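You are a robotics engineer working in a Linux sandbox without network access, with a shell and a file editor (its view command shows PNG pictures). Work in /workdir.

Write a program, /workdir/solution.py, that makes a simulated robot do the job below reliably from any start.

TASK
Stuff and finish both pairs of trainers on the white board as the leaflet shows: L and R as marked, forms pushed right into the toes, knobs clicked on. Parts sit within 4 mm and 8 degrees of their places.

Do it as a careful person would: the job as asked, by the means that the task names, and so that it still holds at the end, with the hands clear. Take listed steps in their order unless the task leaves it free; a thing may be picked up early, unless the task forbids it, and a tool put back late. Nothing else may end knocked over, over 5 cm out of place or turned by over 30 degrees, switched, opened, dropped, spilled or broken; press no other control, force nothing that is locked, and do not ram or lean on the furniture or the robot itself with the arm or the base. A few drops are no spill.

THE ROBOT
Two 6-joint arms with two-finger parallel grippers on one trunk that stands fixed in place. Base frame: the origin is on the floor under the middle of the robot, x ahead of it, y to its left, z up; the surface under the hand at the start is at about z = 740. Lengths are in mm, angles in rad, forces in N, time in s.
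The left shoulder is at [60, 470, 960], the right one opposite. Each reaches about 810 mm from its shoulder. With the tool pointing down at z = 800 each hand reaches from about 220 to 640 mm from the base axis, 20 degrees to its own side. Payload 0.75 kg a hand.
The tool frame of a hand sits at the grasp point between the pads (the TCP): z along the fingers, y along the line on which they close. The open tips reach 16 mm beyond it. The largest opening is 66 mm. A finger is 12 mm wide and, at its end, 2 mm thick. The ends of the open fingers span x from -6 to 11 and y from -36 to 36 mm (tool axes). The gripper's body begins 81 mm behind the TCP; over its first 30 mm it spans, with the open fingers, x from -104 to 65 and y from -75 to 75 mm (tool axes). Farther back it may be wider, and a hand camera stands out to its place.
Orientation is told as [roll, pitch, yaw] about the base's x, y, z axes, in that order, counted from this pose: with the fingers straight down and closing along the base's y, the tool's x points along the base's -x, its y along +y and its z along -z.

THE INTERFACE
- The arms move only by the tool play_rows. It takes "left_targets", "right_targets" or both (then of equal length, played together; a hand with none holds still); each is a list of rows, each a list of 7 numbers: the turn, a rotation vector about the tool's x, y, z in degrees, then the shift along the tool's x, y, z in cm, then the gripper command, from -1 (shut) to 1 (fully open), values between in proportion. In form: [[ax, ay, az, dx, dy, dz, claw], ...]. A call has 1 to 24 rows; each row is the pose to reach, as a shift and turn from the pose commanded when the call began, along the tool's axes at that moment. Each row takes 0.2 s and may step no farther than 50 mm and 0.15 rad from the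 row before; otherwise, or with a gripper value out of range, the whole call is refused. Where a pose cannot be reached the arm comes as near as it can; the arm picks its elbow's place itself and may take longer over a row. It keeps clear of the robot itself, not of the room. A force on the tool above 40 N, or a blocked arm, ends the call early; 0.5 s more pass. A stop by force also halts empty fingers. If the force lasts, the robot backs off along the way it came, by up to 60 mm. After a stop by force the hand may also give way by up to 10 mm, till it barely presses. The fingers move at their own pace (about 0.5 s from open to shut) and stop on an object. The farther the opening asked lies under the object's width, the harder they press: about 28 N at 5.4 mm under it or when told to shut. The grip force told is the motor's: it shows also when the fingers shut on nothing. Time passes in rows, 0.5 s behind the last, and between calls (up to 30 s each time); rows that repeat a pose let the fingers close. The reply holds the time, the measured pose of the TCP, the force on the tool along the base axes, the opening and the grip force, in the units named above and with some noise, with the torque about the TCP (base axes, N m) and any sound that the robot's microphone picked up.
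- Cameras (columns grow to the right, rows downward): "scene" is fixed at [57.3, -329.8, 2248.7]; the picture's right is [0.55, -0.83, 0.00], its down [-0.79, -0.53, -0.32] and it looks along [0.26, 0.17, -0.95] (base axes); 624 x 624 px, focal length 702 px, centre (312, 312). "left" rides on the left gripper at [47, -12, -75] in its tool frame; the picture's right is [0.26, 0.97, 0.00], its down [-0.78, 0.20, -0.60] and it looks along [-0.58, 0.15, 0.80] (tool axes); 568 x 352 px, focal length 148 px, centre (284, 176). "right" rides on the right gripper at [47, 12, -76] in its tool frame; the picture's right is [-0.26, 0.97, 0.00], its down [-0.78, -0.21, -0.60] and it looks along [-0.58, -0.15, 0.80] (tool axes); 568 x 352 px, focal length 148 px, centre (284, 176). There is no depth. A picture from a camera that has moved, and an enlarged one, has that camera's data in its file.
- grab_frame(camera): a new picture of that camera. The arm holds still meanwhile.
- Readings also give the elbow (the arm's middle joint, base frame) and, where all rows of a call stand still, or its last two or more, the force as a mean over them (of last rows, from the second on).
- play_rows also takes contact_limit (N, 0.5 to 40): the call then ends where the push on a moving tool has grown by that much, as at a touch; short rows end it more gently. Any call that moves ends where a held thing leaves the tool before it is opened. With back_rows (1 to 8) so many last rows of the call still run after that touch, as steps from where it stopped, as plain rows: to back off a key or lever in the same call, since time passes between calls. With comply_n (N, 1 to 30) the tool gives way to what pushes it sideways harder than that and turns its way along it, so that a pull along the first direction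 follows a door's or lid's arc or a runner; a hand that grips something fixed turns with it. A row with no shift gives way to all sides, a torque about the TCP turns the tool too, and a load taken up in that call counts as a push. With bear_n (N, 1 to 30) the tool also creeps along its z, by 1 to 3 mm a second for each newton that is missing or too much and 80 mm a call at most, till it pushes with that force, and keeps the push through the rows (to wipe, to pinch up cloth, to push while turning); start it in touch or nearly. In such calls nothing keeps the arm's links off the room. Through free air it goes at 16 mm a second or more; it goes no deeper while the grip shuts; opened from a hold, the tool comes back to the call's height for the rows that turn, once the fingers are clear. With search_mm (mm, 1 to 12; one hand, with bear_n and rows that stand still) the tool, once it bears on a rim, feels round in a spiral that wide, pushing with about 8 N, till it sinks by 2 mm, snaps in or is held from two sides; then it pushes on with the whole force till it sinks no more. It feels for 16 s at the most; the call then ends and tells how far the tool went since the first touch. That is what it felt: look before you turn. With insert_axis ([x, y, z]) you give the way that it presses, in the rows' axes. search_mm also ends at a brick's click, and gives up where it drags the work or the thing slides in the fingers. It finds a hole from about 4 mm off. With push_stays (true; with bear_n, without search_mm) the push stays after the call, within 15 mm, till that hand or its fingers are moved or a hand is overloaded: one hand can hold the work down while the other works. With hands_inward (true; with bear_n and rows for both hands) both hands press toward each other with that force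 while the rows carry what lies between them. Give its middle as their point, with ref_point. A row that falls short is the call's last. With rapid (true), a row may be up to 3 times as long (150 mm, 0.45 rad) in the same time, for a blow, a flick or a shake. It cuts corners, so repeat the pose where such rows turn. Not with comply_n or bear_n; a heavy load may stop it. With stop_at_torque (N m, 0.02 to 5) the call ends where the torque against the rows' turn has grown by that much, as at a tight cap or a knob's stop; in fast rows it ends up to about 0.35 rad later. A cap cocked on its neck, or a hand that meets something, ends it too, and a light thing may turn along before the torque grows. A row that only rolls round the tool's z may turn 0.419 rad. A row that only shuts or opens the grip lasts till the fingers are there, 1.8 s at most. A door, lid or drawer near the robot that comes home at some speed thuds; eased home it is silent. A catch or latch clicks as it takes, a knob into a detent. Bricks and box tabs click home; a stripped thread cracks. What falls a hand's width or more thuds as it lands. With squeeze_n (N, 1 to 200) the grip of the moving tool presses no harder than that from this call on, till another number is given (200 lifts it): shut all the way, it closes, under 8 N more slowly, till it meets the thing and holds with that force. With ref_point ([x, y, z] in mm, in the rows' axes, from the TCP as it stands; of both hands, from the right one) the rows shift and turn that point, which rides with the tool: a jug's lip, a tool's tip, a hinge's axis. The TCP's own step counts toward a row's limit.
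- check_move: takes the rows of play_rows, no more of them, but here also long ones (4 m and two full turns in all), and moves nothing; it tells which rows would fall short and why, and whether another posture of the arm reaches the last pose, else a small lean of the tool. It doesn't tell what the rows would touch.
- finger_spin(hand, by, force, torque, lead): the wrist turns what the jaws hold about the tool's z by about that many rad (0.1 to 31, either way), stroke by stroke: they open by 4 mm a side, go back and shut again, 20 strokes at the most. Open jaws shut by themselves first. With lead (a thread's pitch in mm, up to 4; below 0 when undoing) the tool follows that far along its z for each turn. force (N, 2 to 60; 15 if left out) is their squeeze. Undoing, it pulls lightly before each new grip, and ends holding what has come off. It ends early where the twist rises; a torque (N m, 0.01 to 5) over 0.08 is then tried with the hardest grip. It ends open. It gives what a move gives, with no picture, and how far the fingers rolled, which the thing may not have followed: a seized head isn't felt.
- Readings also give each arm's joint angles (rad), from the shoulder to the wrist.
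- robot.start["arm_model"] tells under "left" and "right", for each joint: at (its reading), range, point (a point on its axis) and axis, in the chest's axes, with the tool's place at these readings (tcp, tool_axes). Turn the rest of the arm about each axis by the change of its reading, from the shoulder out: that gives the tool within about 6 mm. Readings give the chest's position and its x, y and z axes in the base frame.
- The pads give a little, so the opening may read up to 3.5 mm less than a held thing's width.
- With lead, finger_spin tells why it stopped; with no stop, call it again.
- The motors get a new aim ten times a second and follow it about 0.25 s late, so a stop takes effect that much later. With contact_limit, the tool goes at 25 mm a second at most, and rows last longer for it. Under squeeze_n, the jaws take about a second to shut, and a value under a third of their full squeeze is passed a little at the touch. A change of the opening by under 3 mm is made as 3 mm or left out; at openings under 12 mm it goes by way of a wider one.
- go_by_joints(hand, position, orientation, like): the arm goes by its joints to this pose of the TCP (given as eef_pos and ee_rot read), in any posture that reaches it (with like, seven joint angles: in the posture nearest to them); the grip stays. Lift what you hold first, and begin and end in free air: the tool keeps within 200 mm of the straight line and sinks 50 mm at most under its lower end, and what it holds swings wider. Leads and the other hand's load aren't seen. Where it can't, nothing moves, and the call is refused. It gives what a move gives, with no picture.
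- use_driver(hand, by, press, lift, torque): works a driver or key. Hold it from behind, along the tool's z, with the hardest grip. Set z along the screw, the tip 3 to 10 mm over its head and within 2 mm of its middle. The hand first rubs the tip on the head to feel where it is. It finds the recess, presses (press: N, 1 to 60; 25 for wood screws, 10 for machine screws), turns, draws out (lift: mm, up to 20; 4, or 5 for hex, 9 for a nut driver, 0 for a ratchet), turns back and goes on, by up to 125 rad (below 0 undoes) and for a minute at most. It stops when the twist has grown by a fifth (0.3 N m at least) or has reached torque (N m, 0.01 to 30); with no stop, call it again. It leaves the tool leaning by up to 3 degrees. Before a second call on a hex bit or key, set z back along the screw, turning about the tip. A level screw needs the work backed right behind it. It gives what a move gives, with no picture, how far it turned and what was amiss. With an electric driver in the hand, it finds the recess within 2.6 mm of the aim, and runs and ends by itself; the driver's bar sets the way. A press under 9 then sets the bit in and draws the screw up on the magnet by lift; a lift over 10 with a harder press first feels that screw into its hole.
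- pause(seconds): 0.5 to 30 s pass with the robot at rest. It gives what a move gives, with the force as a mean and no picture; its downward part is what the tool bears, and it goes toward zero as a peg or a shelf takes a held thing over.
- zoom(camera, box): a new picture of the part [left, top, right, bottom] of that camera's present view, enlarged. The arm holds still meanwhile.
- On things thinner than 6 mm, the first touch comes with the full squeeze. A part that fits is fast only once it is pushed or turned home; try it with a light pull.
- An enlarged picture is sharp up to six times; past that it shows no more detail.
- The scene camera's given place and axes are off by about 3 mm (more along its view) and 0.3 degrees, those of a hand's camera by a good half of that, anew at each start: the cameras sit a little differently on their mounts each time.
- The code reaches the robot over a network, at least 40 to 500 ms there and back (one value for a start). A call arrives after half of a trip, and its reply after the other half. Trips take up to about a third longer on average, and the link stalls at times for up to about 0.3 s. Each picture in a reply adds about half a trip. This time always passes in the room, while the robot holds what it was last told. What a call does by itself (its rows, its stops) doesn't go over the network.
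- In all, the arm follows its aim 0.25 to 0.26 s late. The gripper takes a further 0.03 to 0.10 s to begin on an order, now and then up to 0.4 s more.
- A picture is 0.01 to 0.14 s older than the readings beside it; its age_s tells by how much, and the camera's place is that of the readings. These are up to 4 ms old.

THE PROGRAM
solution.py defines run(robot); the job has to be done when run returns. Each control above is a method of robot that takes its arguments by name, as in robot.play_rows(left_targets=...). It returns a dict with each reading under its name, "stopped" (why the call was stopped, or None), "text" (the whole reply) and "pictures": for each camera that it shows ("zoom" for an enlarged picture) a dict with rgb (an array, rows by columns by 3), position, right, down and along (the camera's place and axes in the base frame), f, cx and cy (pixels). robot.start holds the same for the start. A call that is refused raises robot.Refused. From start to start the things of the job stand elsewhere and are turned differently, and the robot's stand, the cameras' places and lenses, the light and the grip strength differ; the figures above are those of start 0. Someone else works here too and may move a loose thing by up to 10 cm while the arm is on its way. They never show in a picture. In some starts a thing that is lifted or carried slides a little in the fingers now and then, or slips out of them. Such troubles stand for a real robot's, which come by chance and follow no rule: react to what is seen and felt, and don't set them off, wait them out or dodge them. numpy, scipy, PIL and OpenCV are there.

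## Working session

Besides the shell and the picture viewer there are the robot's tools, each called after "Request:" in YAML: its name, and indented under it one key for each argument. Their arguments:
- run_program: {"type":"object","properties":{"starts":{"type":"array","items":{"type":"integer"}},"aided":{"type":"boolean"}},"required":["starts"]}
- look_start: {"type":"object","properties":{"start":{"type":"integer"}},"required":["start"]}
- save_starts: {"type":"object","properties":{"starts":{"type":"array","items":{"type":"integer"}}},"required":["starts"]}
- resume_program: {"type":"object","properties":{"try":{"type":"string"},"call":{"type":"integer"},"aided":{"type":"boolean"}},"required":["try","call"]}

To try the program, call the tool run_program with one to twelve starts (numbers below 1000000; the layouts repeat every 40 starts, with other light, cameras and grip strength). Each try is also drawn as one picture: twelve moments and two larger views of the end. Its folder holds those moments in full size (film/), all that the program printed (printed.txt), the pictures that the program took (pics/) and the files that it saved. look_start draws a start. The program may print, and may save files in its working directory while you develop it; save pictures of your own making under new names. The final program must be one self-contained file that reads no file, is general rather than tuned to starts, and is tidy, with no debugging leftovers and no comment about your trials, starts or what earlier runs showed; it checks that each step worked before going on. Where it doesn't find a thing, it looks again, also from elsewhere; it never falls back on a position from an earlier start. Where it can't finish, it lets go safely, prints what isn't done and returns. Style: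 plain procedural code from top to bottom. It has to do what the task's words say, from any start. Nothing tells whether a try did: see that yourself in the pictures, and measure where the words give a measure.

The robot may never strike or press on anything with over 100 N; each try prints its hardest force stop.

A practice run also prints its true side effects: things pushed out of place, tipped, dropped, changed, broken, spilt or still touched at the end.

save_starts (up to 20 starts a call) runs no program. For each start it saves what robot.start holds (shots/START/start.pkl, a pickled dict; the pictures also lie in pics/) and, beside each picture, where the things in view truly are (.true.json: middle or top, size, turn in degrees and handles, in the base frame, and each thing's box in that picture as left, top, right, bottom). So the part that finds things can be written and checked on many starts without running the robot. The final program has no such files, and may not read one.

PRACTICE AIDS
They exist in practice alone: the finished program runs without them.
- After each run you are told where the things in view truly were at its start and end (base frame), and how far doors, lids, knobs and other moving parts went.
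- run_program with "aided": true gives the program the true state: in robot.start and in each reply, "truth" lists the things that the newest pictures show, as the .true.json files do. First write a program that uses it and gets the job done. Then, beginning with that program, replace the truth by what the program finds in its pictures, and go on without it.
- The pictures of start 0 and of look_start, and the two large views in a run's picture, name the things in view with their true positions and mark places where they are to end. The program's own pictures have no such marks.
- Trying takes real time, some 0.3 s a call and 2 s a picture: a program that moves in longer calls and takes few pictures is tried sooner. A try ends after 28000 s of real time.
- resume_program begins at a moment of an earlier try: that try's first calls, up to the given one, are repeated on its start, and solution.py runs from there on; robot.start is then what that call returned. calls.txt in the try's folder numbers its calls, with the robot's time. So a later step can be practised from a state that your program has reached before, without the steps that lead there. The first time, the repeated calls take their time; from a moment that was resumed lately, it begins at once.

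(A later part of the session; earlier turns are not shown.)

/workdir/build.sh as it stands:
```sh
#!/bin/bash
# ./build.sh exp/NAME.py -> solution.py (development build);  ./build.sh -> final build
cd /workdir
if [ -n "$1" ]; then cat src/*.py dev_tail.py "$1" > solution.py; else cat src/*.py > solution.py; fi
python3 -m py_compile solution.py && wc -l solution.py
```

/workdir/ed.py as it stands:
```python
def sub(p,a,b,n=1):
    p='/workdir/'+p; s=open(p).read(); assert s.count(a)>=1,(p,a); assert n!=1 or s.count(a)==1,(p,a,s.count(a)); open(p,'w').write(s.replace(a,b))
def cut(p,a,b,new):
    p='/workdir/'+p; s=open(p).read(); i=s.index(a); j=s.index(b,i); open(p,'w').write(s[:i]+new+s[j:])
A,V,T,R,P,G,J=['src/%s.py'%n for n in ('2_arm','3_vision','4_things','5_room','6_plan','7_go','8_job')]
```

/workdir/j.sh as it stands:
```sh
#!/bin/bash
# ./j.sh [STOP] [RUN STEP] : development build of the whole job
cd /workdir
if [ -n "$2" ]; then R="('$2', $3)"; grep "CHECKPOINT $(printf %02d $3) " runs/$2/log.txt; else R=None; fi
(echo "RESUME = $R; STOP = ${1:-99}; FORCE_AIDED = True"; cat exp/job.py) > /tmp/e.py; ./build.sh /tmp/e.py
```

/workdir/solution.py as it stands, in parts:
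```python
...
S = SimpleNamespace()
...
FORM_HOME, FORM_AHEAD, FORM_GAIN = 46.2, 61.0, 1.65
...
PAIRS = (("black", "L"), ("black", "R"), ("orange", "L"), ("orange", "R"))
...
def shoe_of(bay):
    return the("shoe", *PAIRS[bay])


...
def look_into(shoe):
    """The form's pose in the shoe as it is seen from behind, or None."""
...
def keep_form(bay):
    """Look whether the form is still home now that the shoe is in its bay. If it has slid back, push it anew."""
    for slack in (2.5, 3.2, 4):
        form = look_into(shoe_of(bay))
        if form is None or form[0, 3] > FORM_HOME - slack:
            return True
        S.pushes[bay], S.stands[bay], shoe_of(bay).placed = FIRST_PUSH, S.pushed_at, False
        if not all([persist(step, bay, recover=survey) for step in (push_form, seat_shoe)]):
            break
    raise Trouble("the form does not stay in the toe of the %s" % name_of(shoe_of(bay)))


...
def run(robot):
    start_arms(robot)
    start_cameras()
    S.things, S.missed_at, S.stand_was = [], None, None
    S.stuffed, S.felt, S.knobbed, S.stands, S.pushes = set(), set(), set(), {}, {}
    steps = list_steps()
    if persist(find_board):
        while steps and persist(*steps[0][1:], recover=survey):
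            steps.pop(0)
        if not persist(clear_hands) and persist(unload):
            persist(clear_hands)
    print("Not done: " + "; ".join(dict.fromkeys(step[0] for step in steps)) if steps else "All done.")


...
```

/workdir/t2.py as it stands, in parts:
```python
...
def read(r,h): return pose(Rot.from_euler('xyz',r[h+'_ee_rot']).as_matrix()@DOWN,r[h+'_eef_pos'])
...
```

```bash
cd /workdir; cat > /tmp/e1.py <<'EOF'
exec(open('/workdir/ed.py').read())
sub(J, '''        form = look_into(shoe_of(bay))
        if form is None or form[0, 3] > FORM_HOME - slack:
            return True
''', '''        form = look_into(shoe_of(bay))
        if form is None:
            S.unseen.append("a form in the toe of the %s %s trainer" % PAIRS[bay])
        if form is None or form[0, 3] > FORM_HOME - slack:
            return True
''')
sub(J, '''    S.things, S.missed_at, S.stand_was = [], None, None
''', '''    S.things, S.unseen, S.missed_at, S.stand_was = [], [], None, None
''')
sub(J, '''    print("Not done: " + "; ".join(dict.fromkeys(step[0] for step in steps)) if steps else "All done.")''',
'''    left = dict.fromkeys([what + " (not seen there)" for what in S.unseen] + [step[0] for step in steps])
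    print("Not done: " + "; ".join(left) if left else "All done.")''')
EOF
python3 /tmp/e1.py; cat exp/job.py | head -80; ./j.sh; sed -i 's/FORCE_AIDED = True/FORCE_AIDED = False/' solution.py
```

```text
# full job with logging; RESUME = (run, checkpoint) continues from a checkpoint
def nearest_truth(kind, p):
    name = {'shoe': 'trainer'}.get(kind, kind)
    ts = truths(name) if S.robot.truth else []
    return min(ts, key=lambda t: norm(np.array(t['centre']) - p)) if ts else None
MID = dict(shoe=47, form=16, knob=5.75, ring=7, card=37.5, stand=9)
def vs_truth(kind, T):
    p = apply(T, [0, 0, MID[kind]]); t = nearest_truth(kind, p)
    if t is None: return ''
    c = np.array(t['centre']) + OFF
    yaw = wrap(heading(T) - (t['yaw'] + 90) * DEG) / DEG
    if kind == 'card': yaw = (yaw + 90) % 180 - 90
    return 'truth-me %s' % np.round(c - p, 1) + (' yaw %.1f' % -yaw if kind in ('shoe', 'form', 'card') else '') + ' tilt %d/%d' % (t['tilt'], np.arccos(min(1, T[2, 2])) / DEG)
def rel(T):
    D = inv(S.board) @ T
    return '(%.1f %.1f %.1f @%.1f)' % (*D[:3, 3], heading(D) / DEG)
OFF = np.zeros(3)
def wrapped(name, after=None, before=None):
    f = globals()[name]
    def g(*a, **k):
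        if before: before(*a)
        out = f(*a, **k)
        if after: after(out, *a)
        return out
    g.__name__ = name
    globals()[name] = g
LAST = {}; MOVES = open('moves.pkl', 'wb')
def in_shoe(shoe):
    if not S.robot.truth: return ''
    s = nearest_truth('shoe', shoe.pose[:3, 3] + [0, 0, 47]); f = nearest_truth('form', apply(shoe.pose, [10, 0, 35]))
    if s is None: return ''
    out = 'shoe %s tilt %d' % (rel(shift(*OFF) @ true_pose(s)), s['tilt'])
    if f is not None:
        c = apply(inv(true_pose(s)), f['centre'])
        if norm(c) < 120 and abs(c[1]) < 40: c[1] += {'L': -0.7, 'R': 0.7}[shoe.side]; out += ' form %s yaw %.0f tilt %d' % (np.round(c, 1), wrap((f['yaw'] - s['yaw']) * DEG) / DEG, f['tilt'])
    return out
BY_TRUTH = True
def true_form(shoe):
    if not S.robot.truth: return None
    s = nearest_truth('shoe', shoe.pose[:3, 3] + [0, 0, 47]); f = nearest_truth('form', apply(shoe.pose, [10, 0, 35]))
    if s is None or f is None: return None
    F = shift(y=-0.7 * OUTWARD[shoe.side]) @ inv(true_pose(s)) @ true_pose(f)
    return F if norm(F[:2, 3]) < 70 else None
def peek(hand, tag):
    if AIDED: keep(look(hand, box_corners(where(hand), (-50, -55, -10), (50, 55, 60))), tag)
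def set_off():
    global OFF
    d = [apply(t.pose, [0, 0, MID[t.kind]]) - nearest_truth(t.kind, t.pose[:3, 3])['centre'] for t in S.things if t.kind in ('knob', 'ring', 'form')] if S.robot.truth else []
    if d and not hasattr(S, 'off'): S.off = np.r_[np.median(d, 0)[:2], 0]
    OFF = getattr(S, 'off', OFF)
def tcard():
    t = truths('card') if S.robot.truth else []; t = [x for x in t if 'stand' not in x['name']]
    return '%s tilt %d yaw %d' % (apply(inv(S.board), np.array(t[0]['centre']) + OFF).round(1), t[0]['tilt'], t[0]['yaw']) if t else 'unseen'
def cstate(T):
    D = inv(S.board) @ T; z = D[:3, 2]
    return '%s tip %.1f back %.1f yaw %.1f' % (apply(D, [0, 0, 37.5]).round(1), np.arcsin(z[1]) / DEG, -np.arcsin(z[0]) / DEG, (heading(D) / DEG + 90) % 180 - 90)
def instrument():
    wrapped('fingers_into', lambda o, *a: LAST.update(hand=o[0]))
    wrapped('fingertip', lambda p, hand, shoe: LAST.setdefault('tips', []).append('%.1f,%.0f,%.0f' % tuple(p)))
    wrapped('push_form', lambda o, b: log('  pushed', o, ' '.join(LAST.pop('tips', [])), 'next', np.round(S.pushes.get(b, 0), 1)))
    wrapped('look', lambda v, *a: LAST.update(view=v))
    wrapped('align', lambda f, *a: LAST.update(al=f))
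    def after_depth(d, v, shoe):
        v.thing = pickle.loads(pickle.dumps(shoe)); keep(v, 'arch'); log('  RESULT seen', d is not None and '%.1f,%.1f,%.1f' % (*d[:2, 3], heading(d) / DEG), in_shoe(shoe))
    wrapped('form_in', after_depth)
    wrapped('look_over_table', lambda v: keep(v, 'table'))
    wrapped('refine', lambda f, *a: LAST.update(fit=f))
    wrapped('calibrate', lambda o, h: log('cal', h, len(S.arm[h].sightings), np.round([norm((true_tool(h, q) @ true_seat(h))[:3, 3] - seen[:3, 3]) for q, seen, w in S.arm[h].sightings], 1)))
    def after_survey(o):
        if AIDED: look('scene'); set_off()
        log('survey', all_found(), rel(np.eye(4)), ' '.join(name_of(t).replace(' ', '_') + rel(t.pose) for t in S.things) if not all_found() else '', 'off', OFF)
    wrapped('survey', after_survey)
    wrapped('look_from_above', lambda v, spot: (log('lookout', spot, v is not None), v is not None and keep(v, 'lookout')))
    def after_sight(ok, hand, thing, *a):
        v, f = LAST['view'], LAST['fit']; v.thing = pickle.loads(pickle.dumps(thing)); v.before = LAST['pose']; v.board = S.board; keep(v, 'sight_' + thing.kind)
        log('  sight', name_of(thing), ok, '%d/%d' % (f.met, f.shown), rel(thing.pose), 'LIFT %.0f' % (thing.lift / DEG) if thing.lift else '', 'moved %s' % np.round((thing.pose - LAST['pose'])[:2, 3], 1), vs_truth(thing.kind, thing.pose))
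    wrapped('sight', after_sight, lambda hand, thing, *a: LAST.update(pose=thing.pose))
    wrapped('go_over', before=lambda leg: log(' leg', name_of(leg.thing), 'cost %.1f' % leg.cost, leg.hand, int(np.argmin(abs(leg.grips.poses - leg.grip).sum((1, 2)))), 'to', rel(leg.path[-1]), '' if leg.last else 'REGRIP'))
    def held(leg, tag):
        peek(leg.hand, tag); log('  ' + tag, 'width', S.arm[leg.hand].width, 'q', S.arm[leg.hand].q, vs_truth(leg.thing.kind, where(leg.hand) @ inv(leg.grip)) if AIDED else '')
2413 solution.py
```

Request:
run_program:
  starts: [361,366,327,403,414,418,412,416]
  aided: false

```text
start 361: the program ran to its end; ended at 1782 s after 989 calls; force stops 0; side effects: none; picture: runs/084_start361/film.png
truly, at the start (base frame, mm): small black trainer middle [491.0, -329.0, 787.0], turned -92.0 degrees; small shoe form middle [285.0, 421.0, 756.0], turned -172.0 degrees; small black trainer middle [460.0, 386.0, 787.0], turned -85.0 degrees; small shoe form middle [289.0, 219.0, 756.0], turned 11.0 degrees; small orange trainer middle [469.0, 241.0, 787.0], turned -85.0 degrees; small shoe form middle [315.0, -292.0, 756.0], turned 7.0 degrees; small orange trainer middle [577.0, -501.0, 787.0], turned 61.0 degrees; small shoe form middle [293.0, -433.0, 756.0], turned 121.0 degrees; black size ring middle [229.0, -149.0, 747.0], turned -90.0 degrees; orange size ring middle [225.0, -286.0, 747.0], turned 106.0 degrees; yellow lot card middle [268.0, -203.0, 782.0], turned 0.0 degrees; lacing knob middle [258.0, 135.0, 746.0], turned -90.0 degrees; lacing knob middle [244.0, 63.0, 746.0], turned 14.0 degrees; lacing knob middle [271.0, -43.0, 746.0], turned 27.0 degrees; lacing knob middle [235.0, -103.0, 746.0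], turned 8.0 degrees; card stand middle [268.0, -203.0, 749.0], turned 0.0 degrees
truly, at the end (base frame, mm): small black trainer middle [441.0, 114.0, 795.0], turned -90.0 degrees; small shoe form middle [487.0, 116.0, 783.0], turned -90.0 degrees; small black trainer middle [440.0, 16.0, 795.0], turned -91.0 degrees; small shoe form middle [485.0, 15.0, 783.0], turned -93.0 degrees; small orange trainer middle [441.0, -85.0, 795.0], turned -91.0 degrees; small shoe form middle [487.0, -85.0, 783.0], turned -88.0 degrees; small orange trainer middle [439.0, -185.0, 795.0], turned -89.0 degrees; small shoe form middle [485.0, -185.0, 783.0], turned -90.0 degrees; black size ring middle [326.0, 65.0, 763.0], turned -147.0 degrees; orange size ring middle [327.0, -135.0, 763.0], turned -30.0 degrees; yellow lot card middle [556.0, -36.0, 793.0], turned -90.0 degrees; lacing knob middle [482.0, 115.0, 822.0], turned -75.0 degrees; lacing knob middle [482.0, 15.0, 822.0], turned 149.0 degrees; lacing knob middle [482.0, -85.0, 822.0], turned 26.0 degrees; lacing knob middle [481.0, -185.0, 822.0], turned 8.0 degrees; right press board middle [460.0, 918.0, 752.0], turned -91.0 degrees
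truly, parts that move: small black left trainer tongue turns from -40 (shut) to 75 (open) degrees: 0 at the start, -0.3 to 53.9 on the way, 1.1 at the end; small orange left trainer tongue turns from -40 (shut) to 75 (open) degrees: 0 at the start, -0.3 to 54.4 on the way, 0.5 at the end; small black right trainer tongue turns from -40 (shut) to 75 (open) degrees: 0 at the start, -0.7 to 54 on the way, -0 at the end; small orange right trainer tongue turns from -40 (shut) to 75 (open) degrees: 0 at the start, -0.2 to 53.7 on the way, 0.5 at the end
Trouble: the form is not where it was

start 366: the program ran to its end; ended at 1869 s after 1202 calls; force stops 0; side effects: none; picture: runs/084_start366/film.png
truly, at the start (base frame, mm): small black trainer middle [584.0, -252.0, 787.0], turned -90.0 degrees; small shoe form middle [455.0, 475.0, 756.0], turned -19.0 degrees; small black trainer middle [639.0, 444.0, 787.0], turned -107.0 degrees; small shoe form middle [420.0, 271.0, 756.0], turned 177.0 degrees; small orange trainer middle [586.0, 282.0, 787.0], turned -93.0 degrees; small shoe form middle [409.0, -289.0, 756.0], turned 1.0 degrees; small orange trainer middle [609.0, -479.0, 787.0], turned -120.0 degrees; small shoe form middle [422.0, -424.0, 756.0], turned -20.0 degrees; black size ring middle [398.0, -86.0, 747.0], turned 142.0 degrees; orange size ring middle [433.0, -30.0, 747.0], turned -113.0 degrees; yellow lot card middle [401.0, -145.0, 782.0], turned 0.0 degrees; lacing knob middle [412.0, 177.0, 746.0], turned -155.0 degrees; lacing knob middle [402.0, 128.0, 746.0], turned -93.0 degrees; lacing knob middle [429.0, 73.0, 746.0], turned -141.0 degrees; lacing knob middle [404.0, 23.0, 746.0], turned -97.0 degrees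; small black left trainer tongue middle [586.0, -251.0, 805.0], turned to 0.0 degrees (shut -40.0, open 75.0)
truly, at the end (base frame, mm): small black trainer middle [590.0, 166.0, 795.0], turned -91.0 degrees; small shoe form middle [634.0, 165.0, 783.0], turned -88.0 degrees; small black trainer middle [589.0, 65.0, 795.0], turned -89.0 degrees; small shoe form middle [635.0, 65.0, 783.0], turned -90.0 degrees; small orange trainer middle [590.0, -36.0, 795.0], turned -90.0 degrees; small shoe form middle [637.0, -135.0, 783.0], turned -90.0 degrees; small orange trainer middle [590.0, -134.0, 795.0], turned -90.0 degrees; small shoe form middle [634.0, -34.0, 783.0], turned -91.0 degrees; black size ring middle [477.0, 114.0, 763.0], turned 172.0 degrees; orange size ring middle [476.0, -85.0, 763.0], turned -107.0 degrees; yellow lot card middle [706.0, 16.0, 793.0], turned 90.0 degrees; lacing knob middle [630.0, 65.0, 822.0], turned 90.0 degrees; lacing knob middle [631.0, -35.0, 822.0], turned -97.0 degrees; lacing knob middle [631.0, 165.0, 822.0], turned 162.0 degrees; lacing knob middle [631.0, -135.0, 822.0], turned -100.0 degrees
truly, parts that move: small black left trainer tongue turns from -40 (shut) to 75 (open) degrees: 0 at the start, -0.3 to 54.1 on the way, 0.6 at the end; small orange left trainer tongue turns from -40 (shut) to 75 (open) degrees: 0 at the start, -3.3 to 59.4 on the way, 0.5 at the end; small black right trainer tongue turns from -40 (shut) to 75 (open) degrees: 0 at the start, -0.7 to 54.2 on the way, 0.5 at the end; small orange right trainer tongue turns from -40 (shut) to 75 (open) degrees: 0 at the start, -0.3 to 53.9 on the way, 0.9 at the end

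start 327: the program ran to its end; ended at 1000 s after 559 calls; force stops 0; side effects: none; picture: runs/084_start327/film.png
truly, at the start (base frame, mm): small black trainer middle [478.0, -195.0, 787.0], turned -99.0 degrees; small shoe form middle [348.0, 574.0, 756.0], turned 51.0 degrees; small black trainer middle [584.0, 555.0, 787.0], turned 65.0 degrees; small shoe form middle [321.0, 329.0, 756.0], turned -10.0 degrees; small orange trainer middle [561.0, 364.0, 787.0], turned -117.0 degrees; small shoe form middle [294.0, -253.0, 756.0], turned 20.0 degrees; small orange trainer middle [673.0, -348.0, 787.0], turned -79.0 degrees; small shoe form middle [366.0, -401.0, 756.0], turned 96.0 degrees; black size ring middle [336.0, -19.0, 747.0], turned -1.0 degrees; orange size ring middle [287.0, 23.0, 747.0], turned 170.0 degrees; yellow lot card middle [300.0, -92.0, 782.0], turned 7.0 degrees; lacing knob middle [392.0, 290.0, 746.0], turned -94.0 degrees; lacing knob middle [343.0, 160.0, 746.0], turned 144.0 degrees; lacing knob middle [284.0, 146.0, 746.0], turned 138.0 degrees; lacing knob middle [345.0, 107.0, 746.0], turned -162.0 degrees; card stand middle [300.0, -92.0, 749.0], turned 7.0 degrees
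truly, at the end (base frame, mm): small black trainer middle [478.0, -195.0, 787.0], turned -99.0 degrees; small shoe form middle [348.0, 574.0, 756.0], turned 51.0 degrees; small black trainer middle [584.0, 555.0, 787.0], turned 65.0 degrees; small shoe form middle [321.0, 329.0, 756.0], turned -10.0 degrees; small orange trainer middle [490.0, 215.0, 795.0], turned -90.0 degrees; small shoe form middle [294.0, -253.0, 756.0], turned 20.0 degrees; small orange trainer middle [673.0, -348.0, 787.0], turned -79.0 degrees; small shoe form middle [366.0, -401.0, 756.0], turned 96.0 degrees; black size ring middle [336.0, -19.0, 747.0], turned -1.0 degrees; orange size ring middle [287.0, 23.0, 747.0], turned 170.0 degrees; yellow lot card middle [300.0, -92.0, 782.0], turned 7.0 degrees; lacing knob middle [392.0, 290.0, 746.0], turned -94.0 degrees; lacing knob middle [343.0, 160.0, 746.0], turned 144.0 degrees; lacing knob middle [284.0, 146.0, 746.0], turned 138.0 degrees; lacing knob middle [345.0, 107.0, 746.0], turned -162.0 degrees
truly, parts that move: small orange left trainer tongue turns from -40 (shut) to 75 (open) degrees: 0 at the start, 0 to 0.2 on the way, 0.2 at the end; small black left trainer tongue turns from -40 (shut) to 75 (open) degrees: 0 at the start, 0 to 0 on the way, 0 at the end; small black right trainer tongue turns from -40 (shut) to 75 (open) degrees: 0 at the start, 0 to 0 on the way, 0 at the end; small orange right trainer tongue turns from -40 (shut) to 75 (open) degrees: 0 at the start, 0 to 0 on the way, 0 at the end
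Trouble: the orange L shoe is not to be seen
Trouble: the orange L shoe is not to be seen
Trouble: the orange L shoe is not to be seen
Trouble: the orange L shoe is not to be seen
Trouble: the orange L shoe is not to be seen
Trouble: the orange L shoe is not to be seen
Trouble: the orange L shoe is not to be seen
FAILED at 2 making way

start 403: the program ran to its end; ended at 2440 s after 1421 calls; force stops 0; side effects: none; picture: runs/084_start403/film.png
truly, at the start (base frame, mm): small black trainer middle [591.0, -303.0, 787.0], turned -63.0 degrees; small shoe form middle [494.0, 424.0, 756.0], turned 129.0 degrees; small black trainer middle [725.0, 436.0, 787.0], turned 48.0 degrees; small shoe form middle [472.0, 287.0, 756.0], turned -153.0 degrees; small orange trainer middle [657.0, 233.0, 787.0], turned 79.0 degrees; small shoe form middle [407.0, -296.0, 756.0], turned 19.0 degrees; small orange trainer middle [675.0, -515.0, 787.0], turned 101.0 degrees; small shoe form middle [410.0, -450.0, 756.0], turned 4.0 degrees; black size ring middle [423.0, -134.0, 747.0], turned -43.0 degrees; orange size ring middle [386.0, -80.0, 747.0], turned -86.0 degrees; yellow lot card middle [413.0, -195.0, 782.0], turned -5.0 degrees; lacing knob middle [422.0, 150.0, 746.0], turned -76.0 degrees; lacing knob middle [440.0, 64.0, 746.0], turned -53.0 degrees; lacing knob middle [379.0, 20.0, 746.0], turned 79.0 degrees; lacing knob middle [431.0, -21.0, 746.0], turned -29.0 degrees; card stand middle [413.0, -195.0, 749.0], turned -5.0 degrees
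truly, at the end (base frame, mm): small black trainer middle [591.0, 115.0, 795.0], turned -91.0 degrees; small shoe form middle [638.0, 15.0, 783.0], turned -90.0 degrees; small black trainer middle [591.0, 15.0, 795.0], turned -90.0 degrees; small shoe form middle [637.0, 114.0, 783.0], turned -90.0 degrees; small orange trainer middle [591.0, -86.0, 795.0], turned -89.0 degrees; small shoe form middle [634.0, -187.0, 783.0], turned -92.0 degrees; small orange trainer middle [589.0, -185.0, 795.0], turned -91.0 degrees; small shoe form middle [637.0, -85.0, 783.0], turned -87.0 degrees; black size ring middle [477.0, 65.0, 763.0], turned 2.0 degrees; orange size ring middle [477.0, -135.0, 763.0], turned -85.0 degrees; yellow lot card middle [706.0, -34.0, 793.0], turned 90.0 degrees; lacing knob middle [632.0, 115.0, 822.0], turned -134.0 degrees; lacing knob middle [632.0, 15.0, 822.0], turned -91.0 degrees; lacing knob middle [630.0, -186.0, 822.0], turned 79.0 degrees; lacing knob middle [632.0, -84.0, 822.0], turned -2.0 degrees
truly, parts that move: small orange left trainer tongue turns from -40 (shut) to 75 (open) degrees: 0 at the start, -0.5 to 57.2 on the way, 0.7 at the end; small black left trainer tongue turns from -40 (shut) to 75 (open) degrees: 0 at the start, 0 to 51.9 on the way, 0.4 at the end; small black right trainer tongue turns from -40 (shut) to 75 (open) degrees: 0 at the start, -1.2 to 54 on the way, 0.6 at the end; small orange right trainer tongue turns from -40 (shut) to 75 (open) degrees: 0 at the start, -1.1 to 55.4 on the way, 0.2 at the end
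Trouble: the left arm was stopped: stopped in row 4 (left hand): the held thing left the tool; the commanded pose is now the measured one
Trouble: the right arm was stopped: stopped in row 5 (right hand): the held thing left the tool; the commanded pose is now the measured one
Trouble: the left arm was stopped: stopped in row 2 (left hand): the held thing left the tool; the commanded pose is now the measured one
Trouble: the right arm was stopped: stopped in row 3 (right hand): the held thing left the tool; the commanded pose is now the measured one

start 414: the program ran to its end; ended at 1671 s after 1108 calls; force stops 0; side effects: none; picture: runs/084_start414/film.png
truly, at the start (base frame, mm): small black trainer middle [598.0, -252.0, 787.0], turned -81.0 degrees; small shoe form middle [382.0, 423.0, 756.0], turned 54.0 degrees; small black trainer middle [576.0, 479.0, 787.0], turned 34.0 degrees; small shoe form middle [448.0, 284.0, 756.0], turned 161.0 degrees; small orange trainer middle [663.0, 273.0, 787.0], turned 98.0 degrees; small shoe form middle [435.0, -261.0, 756.0], turned -2.0 degrees; small orange trainer middle [618.0, -413.0, 787.0], turned -68.0 degrees; small shoe form middle [402.0, -432.0, 756.0], turned -4.0 degrees; black size ring middle [432.0, -73.0, 747.0], turned 63.0 degrees; orange size ring middle [367.0, -90.0, 747.0], turned 46.0 degrees; yellow lot card middle [418.0, -153.0, 782.0], turned 0.0 degrees; lacing knob middle [404.0, 187.0, 746.0], turned -23.0 degrees; lacing knob middle [445.0, 117.0, 746.0], turned -78.0 degrees; lacing knob middle [412.0, 67.0, 746.0], turned -154.0 degrees; lacing knob middle [404.0, -16.0, 746.0], turned -70.0 degrees; card stand middle [418.0, -153.0, 749.0], turned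 0.0 degrees
truly, at the end (base frame, mm): small black trainer middle [589.0, 164.0, 795.0], turned -92.0 degrees; small shoe form middle [636.0, 62.0, 783.0], turned -91.0 degrees; small black trainer middle [589.0, 65.0, 795.0], turned -93.0 degrees; small shoe form middle [634.0, 163.0, 783.0], turned -91.0 degrees; small orange trainer middle [549.0, -223.0, 833.0], turned -20.0 degrees; small shoe form middle [435.0, -261.0, 756.0], turned -2.0 degrees; small orange trainer middle [589.0, -135.0, 795.0], turned -90.0 degrees; small shoe form middle [540.0, -236.0, 807.0], turned -12.0 degrees; black size ring middle [432.0, -73.0, 747.0], turned 63.0 degrees; orange size ring middle [367.0, -90.0, 747.0], turned 46.0 degrees; yellow lot card middle [418.0, -153.0, 782.0], turned 0.0 degrees; lacing knob middle [404.0, 187.0, 746.0], turned -23.0 degrees; lacing knob middle [445.0, 117.0, 746.0], turned -78.0 degrees; lacing knob middle [412.0, 67.0, 746.0], turned -154.0 degrees; lacing knob middle [404.0, -16.0, 746.0], turned -70.0 degrees
truly, parts that move: small orange left trainer tongue turns from -40 (shut) to 75 (open) degrees: 0 at the start, -1.2 to 56.2 on the way, -0.5 at the end; small black left trainer tongue turns from -40 (shut) to 75 (open) degrees: 0 at the start, -0.2 to 52.5 on the way, 0.9 at the end; small black right trainer tongue turns from -40 (shut) to 75 (open) degrees: 0 at the start, -0.3 to 54 on the way, 1.4 at the end; small orange right trainer tongue turns from -40 (shut) to 75 (open) degrees: 0 at the start, 0 to 0.5 on the way, 0.3 at the end
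Trouble: the orange L shoe is not where it was
Trouble: the right arm was stopped: stopped in row 7 (right hand): the held thing left the tool; the commanded pose is now the measured one
Trouble: the orange L shoe is not to be seen
Trouble: the orange L shoe is not to be seen
Trouble: the orange L shoe is not to be seen
Trouble: the orange L shoe is not to be seen
Trouble: the orange L shoe is not to be seen
Trouble: the orange L shoe is not to be seen
FAILED at 22 a form in the toe of the orange L trainer

start 418: the program ran to its end; ended at 2727 s after 1524 calls; force stops 0; side effects: none; picture: runs/084_start418/film.png
truly, at the start (base frame, mm): small black trainer middle [605.0, -330.0, 787.0], turned -85.0 degrees; small shoe form middle [409.0, 402.0, 756.0], turned -6.0 degrees; small black trainer middle [617.0, 422.0, 787.0], turned 173.0 degrees; small shoe form middle [423.0, 249.0, 756.0], turned 176.0 degrees; small orange trainer middle [587.0, 236.0, 787.0], turned -97.0 degrees; small shoe form middle [409.0, -315.0, 756.0], turned 0.0 degrees; small orange trainer middle [602.0, -488.0, 787.0], turned 73.0 degrees; small shoe form middle [406.0, -453.0, 756.0], turned 49.0 degrees; black size ring middle [378.0, -123.0, 747.0], turned -177.0 degrees; orange size ring middle [434.0, -84.0, 747.0], turned -72.0 degrees; yellow lot card middle [426.0, -186.0, 782.0], turned -3.0 degrees; lacing knob middle [424.0, 149.0, 746.0], turned -121.0 degrees; lacing knob middle [442.0, 39.0, 746.0], turned -110.0 degrees; lacing knob middle [382.0, 77.0, 746.0], turned 136.0 degrees; lacing knob middle [388.0, 16.0, 746.0], turned -34.0 degrees; card stand middle [426.0, -186.0, 749.0], turned -3.0 degrees
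truly, at the end (base frame, mm): small black trainer middle [590.0, 115.0, 795.0], turned -90.0 degrees; small shoe form middle [636.0, 13.0, 783.0], turned -94.0 degrees; small black trainer middle [591.0, 16.0, 795.0], turned -93.0 degrees; small shoe form middle [636.0, 113.0, 783.0], turned -97.0 degrees; small orange trainer middle [591.0, -86.0, 795.0], turned -89.0 degrees; small shoe form middle [636.0, -85.0, 783.0], turned -88.0 degrees; small orange trainer middle [590.0, -186.0, 795.0], turned -89.0 degrees; small shoe form middle [634.0, -188.0, 783.0], turned -90.0 degrees; black size ring middle [477.0, 64.0, 763.0], turned -87.0 degrees; orange size ring middle [476.0, -135.0, 763.0], turned -72.0 degrees; yellow lot card middle [709.0, -35.0, 793.0], turned 90.0 degrees; lacing knob middle [632.0, 14.0, 822.0], turned -157.0 degrees; lacing knob middle [632.0, 115.0, 822.0], turned -150.0 degrees; lacing knob middle [632.0, -85.0, 822.0], turned 148.0 degrees; lacing knob middle [632.0, -186.0, 822.0], turned -18.0 degrees
truly, parts that move: small orange left trainer tongue turns from -40 (shut) to 75 (open) degrees: 0 at the start, -0.4 to 55 on the way, 0.2 at the end; small black left trainer tongue turns from -40 (shut) to 75 (open) degrees: 0 at the start, 0 to 54.6 on the way, 0.5 at the end; small black right trainer tongue turns from -40 (shut) to 75 (open) degrees: 0 at the start, -0.3 to 54.3 on the way, 0.5 at the end; small orange right trainer tongue turns from -40 (shut) to 75 (open) degrees: 0 at the start, -0.7 to 60.3 on the way, 0.7 at the end
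Trouble: the left arm was stopped: stopped in row 4 (left hand): the held thing left the tool; the commanded pose is now the measured one
Trouble: the left arm was stopped: stopped in row 4 (left hand): the held thing left the tool; the commanded pose is now the measured one

start 412: the program ran to its end; ended at 2257 s after 1299 calls; force stops 0; side effects: none; picture: runs/084_start412/film.png
truly, at the start (base frame, mm): small black trainer middle [624.0, -252.0, 787.0], turned 73.0 degrees; small shoe form middle [473.0, 474.0, 756.0], turned -6.0 degrees; small black trainer middle [673.0, 539.0, 787.0], turned 171.0 degrees; small shoe form middle [485.0, 340.0, 756.0], turned 164.0 degrees; small orange trainer middle [691.0, 354.0, 787.0], turned -91.0 degrees; small shoe form middle [411.0, -201.0, 756.0], turned -8.0 degrees; small orange trainer middle [672.0, -402.0, 787.0], turned 85.0 degrees; small shoe form middle [426.0, -367.0, 756.0], turned -20.0 degrees; black size ring middle [396.0, -8.0, 747.0], turned 170.0 degrees; orange size ring middle [408.0, 47.0, 747.0], turned 18.0 degrees; yellow lot card middle [414.0, -74.0, 782.0], turned 24.0 degrees; lacing knob middle [413.0, 285.0, 746.0], turned -83.0 degrees; lacing knob middle [396.0, 181.0, 746.0], turned 112.0 degrees; lacing knob middle [383.0, 101.0, 746.0], turned -58.0 degrees; lacing knob middle [440.0, 105.0, 746.0], turned 22.0 degrees; card stand middle [414.0, -74.0, 749.0], turned 24.0 degrees
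truly, at the end (base frame, mm): small black trainer middle [590.0, 215.0, 795.0], turned -91.0 degrees; small shoe form middle [636.0, 114.0, 783.0], turned -92.0 degrees; small black trainer middle [591.0, 116.0, 795.0], turned -90.0 degrees; small shoe form middle [633.0, 214.0, 783.0], turned -87.0 degrees; small orange trainer middle [590.0, 15.0, 795.0], turned -89.0 degrees; small shoe form middle [636.0, -86.0, 783.0], turned -91.0 degrees; small orange trainer middle [591.0, -86.0, 795.0], turned -90.0 degrees; small shoe form middle [635.0, 16.0, 783.0], turned -87.0 degrees; black size ring middle [476.0, 165.0, 763.0], turned 171.0 degrees; orange size ring middle [476.0, -36.0, 763.0], turned 3.0 degrees; yellow lot card middle [704.0, 66.0, 794.0], turned 90.0 degrees; lacing knob middle [631.0, 16.0, 822.0], turned -146.0 degrees; lacing knob middle [631.0, 215.0, 822.0], turned 112.0 degrees; lacing knob middle [632.0, -86.0, 822.0], turned -58.0 degrees; lacing knob middle [633.0, 115.0, 822.0], turned -20.0 degrees
truly, parts that move: small orange left trainer tongue turns from -40 (shut) to 75 (open) degrees: 0 at the start, -0.5 to 57.1 on the way, 0.5 at the end; small black left trainer tongue turns from -40 (shut) to 75 (open) degrees: 0 at the start, -0.7 to 54.5 on the way, 0.4 at the end; small black right trainer tongue turns from -40 (shut) to 75 (open) degrees: 0 at the start, -0.3 to 54.2 on the way, 1 at the end; small orange right trainer tongue turns from -40 (shut) to 75 (open) degrees: 0 at the start, -1 to 54.5 on the way, 0.6 at the end

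start 416: the program ran to its end; ended at 2099 s after 1227 calls; force stops 0; side effects: none; picture: runs/084_start416/film.png
truly, at the start (base frame, mm): small black trainer middle [690.0, -250.0, 787.0], turned -99.0 degrees; small shoe form middle [434.0, 490.0, 756.0], turned -134.0 degrees; small black trainer middle [629.0, 483.0, 787.0], turned -141.0 degrees; small shoe form middle [414.0, 316.0, 756.0], turned 162.0 degrees; small orange trainer middle [587.0, 310.0, 787.0], turned -88.0 degrees; small shoe form middle [435.0, -254.0, 756.0], turned -5.0 degrees; small orange trainer middle [708.0, -416.0, 787.0], turned -71.0 degrees; small shoe form middle [458.0, -485.0, 756.0], turned 168.0 degrees; black size ring middle [433.0, 20.0, 747.0], turned 137.0 degrees; orange size ring middle [439.0, -51.0, 747.0], turned 152.0 degrees; yellow lot card middle [407.0, -115.0, 782.0], turned -16.0 degrees; lacing knob middle [390.0, 210.0, 746.0], turned 117.0 degrees; lacing knob middle [444.0, 165.0, 746.0], turned 15.0 degrees; lacing knob middle [432.0, 97.0, 746.0], turned -61.0 degrees; lacing knob middle [381.0, 24.0, 746.0], turned -91.0 degrees; card stand middle [407.0, -115.0, 749.0], turned -16.0 degrees
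truly, at the end (base frame, mm): small black trainer middle [590.0, 164.0, 795.0], turned -89.0 degrees; small shoe form middle [635.0, 165.0, 783.0], turned -90.0 degrees; small black trainer middle [590.0, 67.0, 795.0], turned -91.0 degrees; small shoe form middle [634.0, 67.0, 783.0], turned -91.0 degrees; small orange trainer middle [590.0, -37.0, 795.0], turned -89.0 degrees; small shoe form middle [634.0, -136.0, 783.0], turned -93.0 degrees; small orange trainer middle [589.0, -134.0, 795.0], turned -90.0 degrees; black size ring middle [476.0, 115.0, 763.0], turned 138.0 degrees; orange size ring middle [476.0, -84.0, 763.0], turned 151.0 degrees; yellow lot card middle [706.0, 16.0, 793.0], turned 90.0 degrees; lacing knob middle [631.0, 66.0, 822.0], turned 29.0 degrees; lacing knob middle [631.0, 165.0, 822.0], turned -28.0 degrees; lacing knob middle [632.0, -35.0, 822.0], turned -64.0 degrees; lacing knob middle [630.0, -135.0, 822.0], turned -77.0 degrees
truly, parts that move: small orange left trainer tongue turns from -40 (shut) to 75 (open) degrees: 0 at the start, -0.3 to 54.7 on the way, 0.7 at the end; small black left trainer tongue turns from -40 (shut) to 75 (open) degrees: 0 at the start, -0.8 to 54.1 on the way, 0.6 at the end; small black right trainer tongue turns from -40 (shut) to 75 (open) degrees: 0 at the start, -0.5 to 58.2 on the way, 0.5 at the end; small orange right trainer tongue turns from -40 (shut) to 75 (open) degrees: 0 at the start, -0.3 to 54.4 on the way, 0.7 at the end
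```

```bash
cd /workdir; grep -v "fingers" runs/084_start327/log.txt | cut -c1-260 | head -50; ls runs/084_start327 | head -30
```

```text
[0] STEP 0 get_ready () cpu 0
[5] parked [np.float64(-1.9), np.float64(-1.3)]
[19] cal left 7 [0.  0.2 0.2 0.4 0.2 0.3 0.3]
[36] cal right 7 [0.1 0.2 0.1 0.2 0.2 0.1 0.1]
[36] RECOVER
[46]   card seen [-159.  -180.7   42.1] tip 0.7 back 0.1 yaw 7.9 | truth unseen
[46]   card seen [-169.2 -134.5   42.1] tip 0.0 back -0.0 yaw 17.2 | truth unseen
[46]   card seen [-185.9 -159.1   42.3] tip 0.5 back 0.2 yaw -84.3 | truth unseen
[48] lookout [ 315.91 -190.76  740.  ] True
[50] lookout [ 315.61 -450.76  740.  ] True
[52] lookout [ 315.76 -320.76  740.  ] True
[56] lookout [316.06 -60.77 740.  ] True
[58] lookout [316.5  329.23 740.  ] True
[60] lookout [316.8  589.23 740.  ] True
[62] lookout [316.2   69.23 740.  ] True
[64] lookout [576.5  328.94 740.  ] True
[66] lookout [316.35 199.23 740.  ] True
[68] lookout [316.65 459.23 740.  ] True
[70] lookout [576.8  588.94 740.  ] True
[72] lookout [456.8  589.07 740.  ] True
[74] lookout [456.2   69.08 740.  ] True
[76] lookout [456.5  329.07 740.  ] True
[78] lookout [456.65 459.07 740.  ] True
[81] lookout [456.06 -60.92 740.  ] True
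[84] lookout [456.35 199.08 740.  ] True
[87] lookout [ 575.76 -321.06  740.  ] True
[89] lookout [ 455.76 -320.92  740.  ] True
[91] lookout [ 455.61 -450.92  740.  ] True
[93] lookout [ 455.91 -190.92  740.  ] True
[95] lookout [ 575.61 -451.06  740.  ] True
[98] lookout [576.65 458.94 740.  ] True
[100] lookout [576.2   68.94 740.  ] True
[102] lookout [576.35 198.94 740.  ] True
[105] lookout [ 575.91 -191.06  740.  ] True
[107] lookout [576.06 -61.06 740.  ] True
[107] survey False (-486.1 -69.6 -740.0 @0.1) black_R_shoe(97.8 490.1 0.4 @155.4) black_L_shoe(79.0 293.0 -3.8 @-26.9) orange_R_shoe(185.8 -414.6 0.6 @11.3) card(-185.8 -159.4 4.8 @-84.3) form(-139.2 509.2 0.0 @140.7) form(-166.0 264.3 -0.0 @80.0) knob(-94.4 2
[107] CHECKPOINT 01 call 107 clock 197.5
[107] STEP 1 seat_shoe (0,) cpu 23
[107]  leg black L shoe cost 3.0 left 3 to (3.3 150.0 8.0 @-0.0) 
[110]   sight black L shoe True 117/146 (74.3 299.8 0.0 @-26.8)  moved [-4.7  6.8] 
[117]   held width 18.6 q [ 0.51  0.59  1.3  -0.07  1.09  0.51] 
[119]   let go dp [ 0.2  0.2 -0.4] dr [ 0.3  0.2 -0.3] 18.6
[121]  leg black L shoe cost 3.0 left 3 to (3.3 150.0 8.0 @-0.0) 
[123]   sight black L shoe True 110/146 (3.1 150.9 8.0 @-0.6)  moved [-0.2  0.9] 
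[123] CHECKPOINT 02 call 123 clock 228.6
[123] STEP 2 pass_ahead () cpu 24
[123] Trouble: the orange L shoe is not to be seen
[123] RECOVER
[135] lookout [ 315.61 -450.76  740.  ] True
[137] lookout [ 315.91 -190.76  740.  ] True
calls.txt
ck_01.pkl
ck_02.pkl
film
film.png
log.txt
moves.pkl
pics
printed.txt
solution.py
v0046_table.pkl
v0048_lookout.pkl
v0050_lookout.pkl
v0052_lookout.pkl
v0056_lookout.pkl
v0058_lookout.pkl
v0060_lookout.pkl
v0062_lookout.pkl
v0064_lookout.pkl
v0066_lookout.pkl
v0068_lookout.pkl
v0070_lookout.pkl
v0072_lookout.pkl
v0074_lookout.pkl
v0076_lookout.pkl
v0078_lookout.pkl
v0081_lookout.pkl
v0084_lookout.pkl
v0087_lookout.pkl
v0089_lookout.pkl
```

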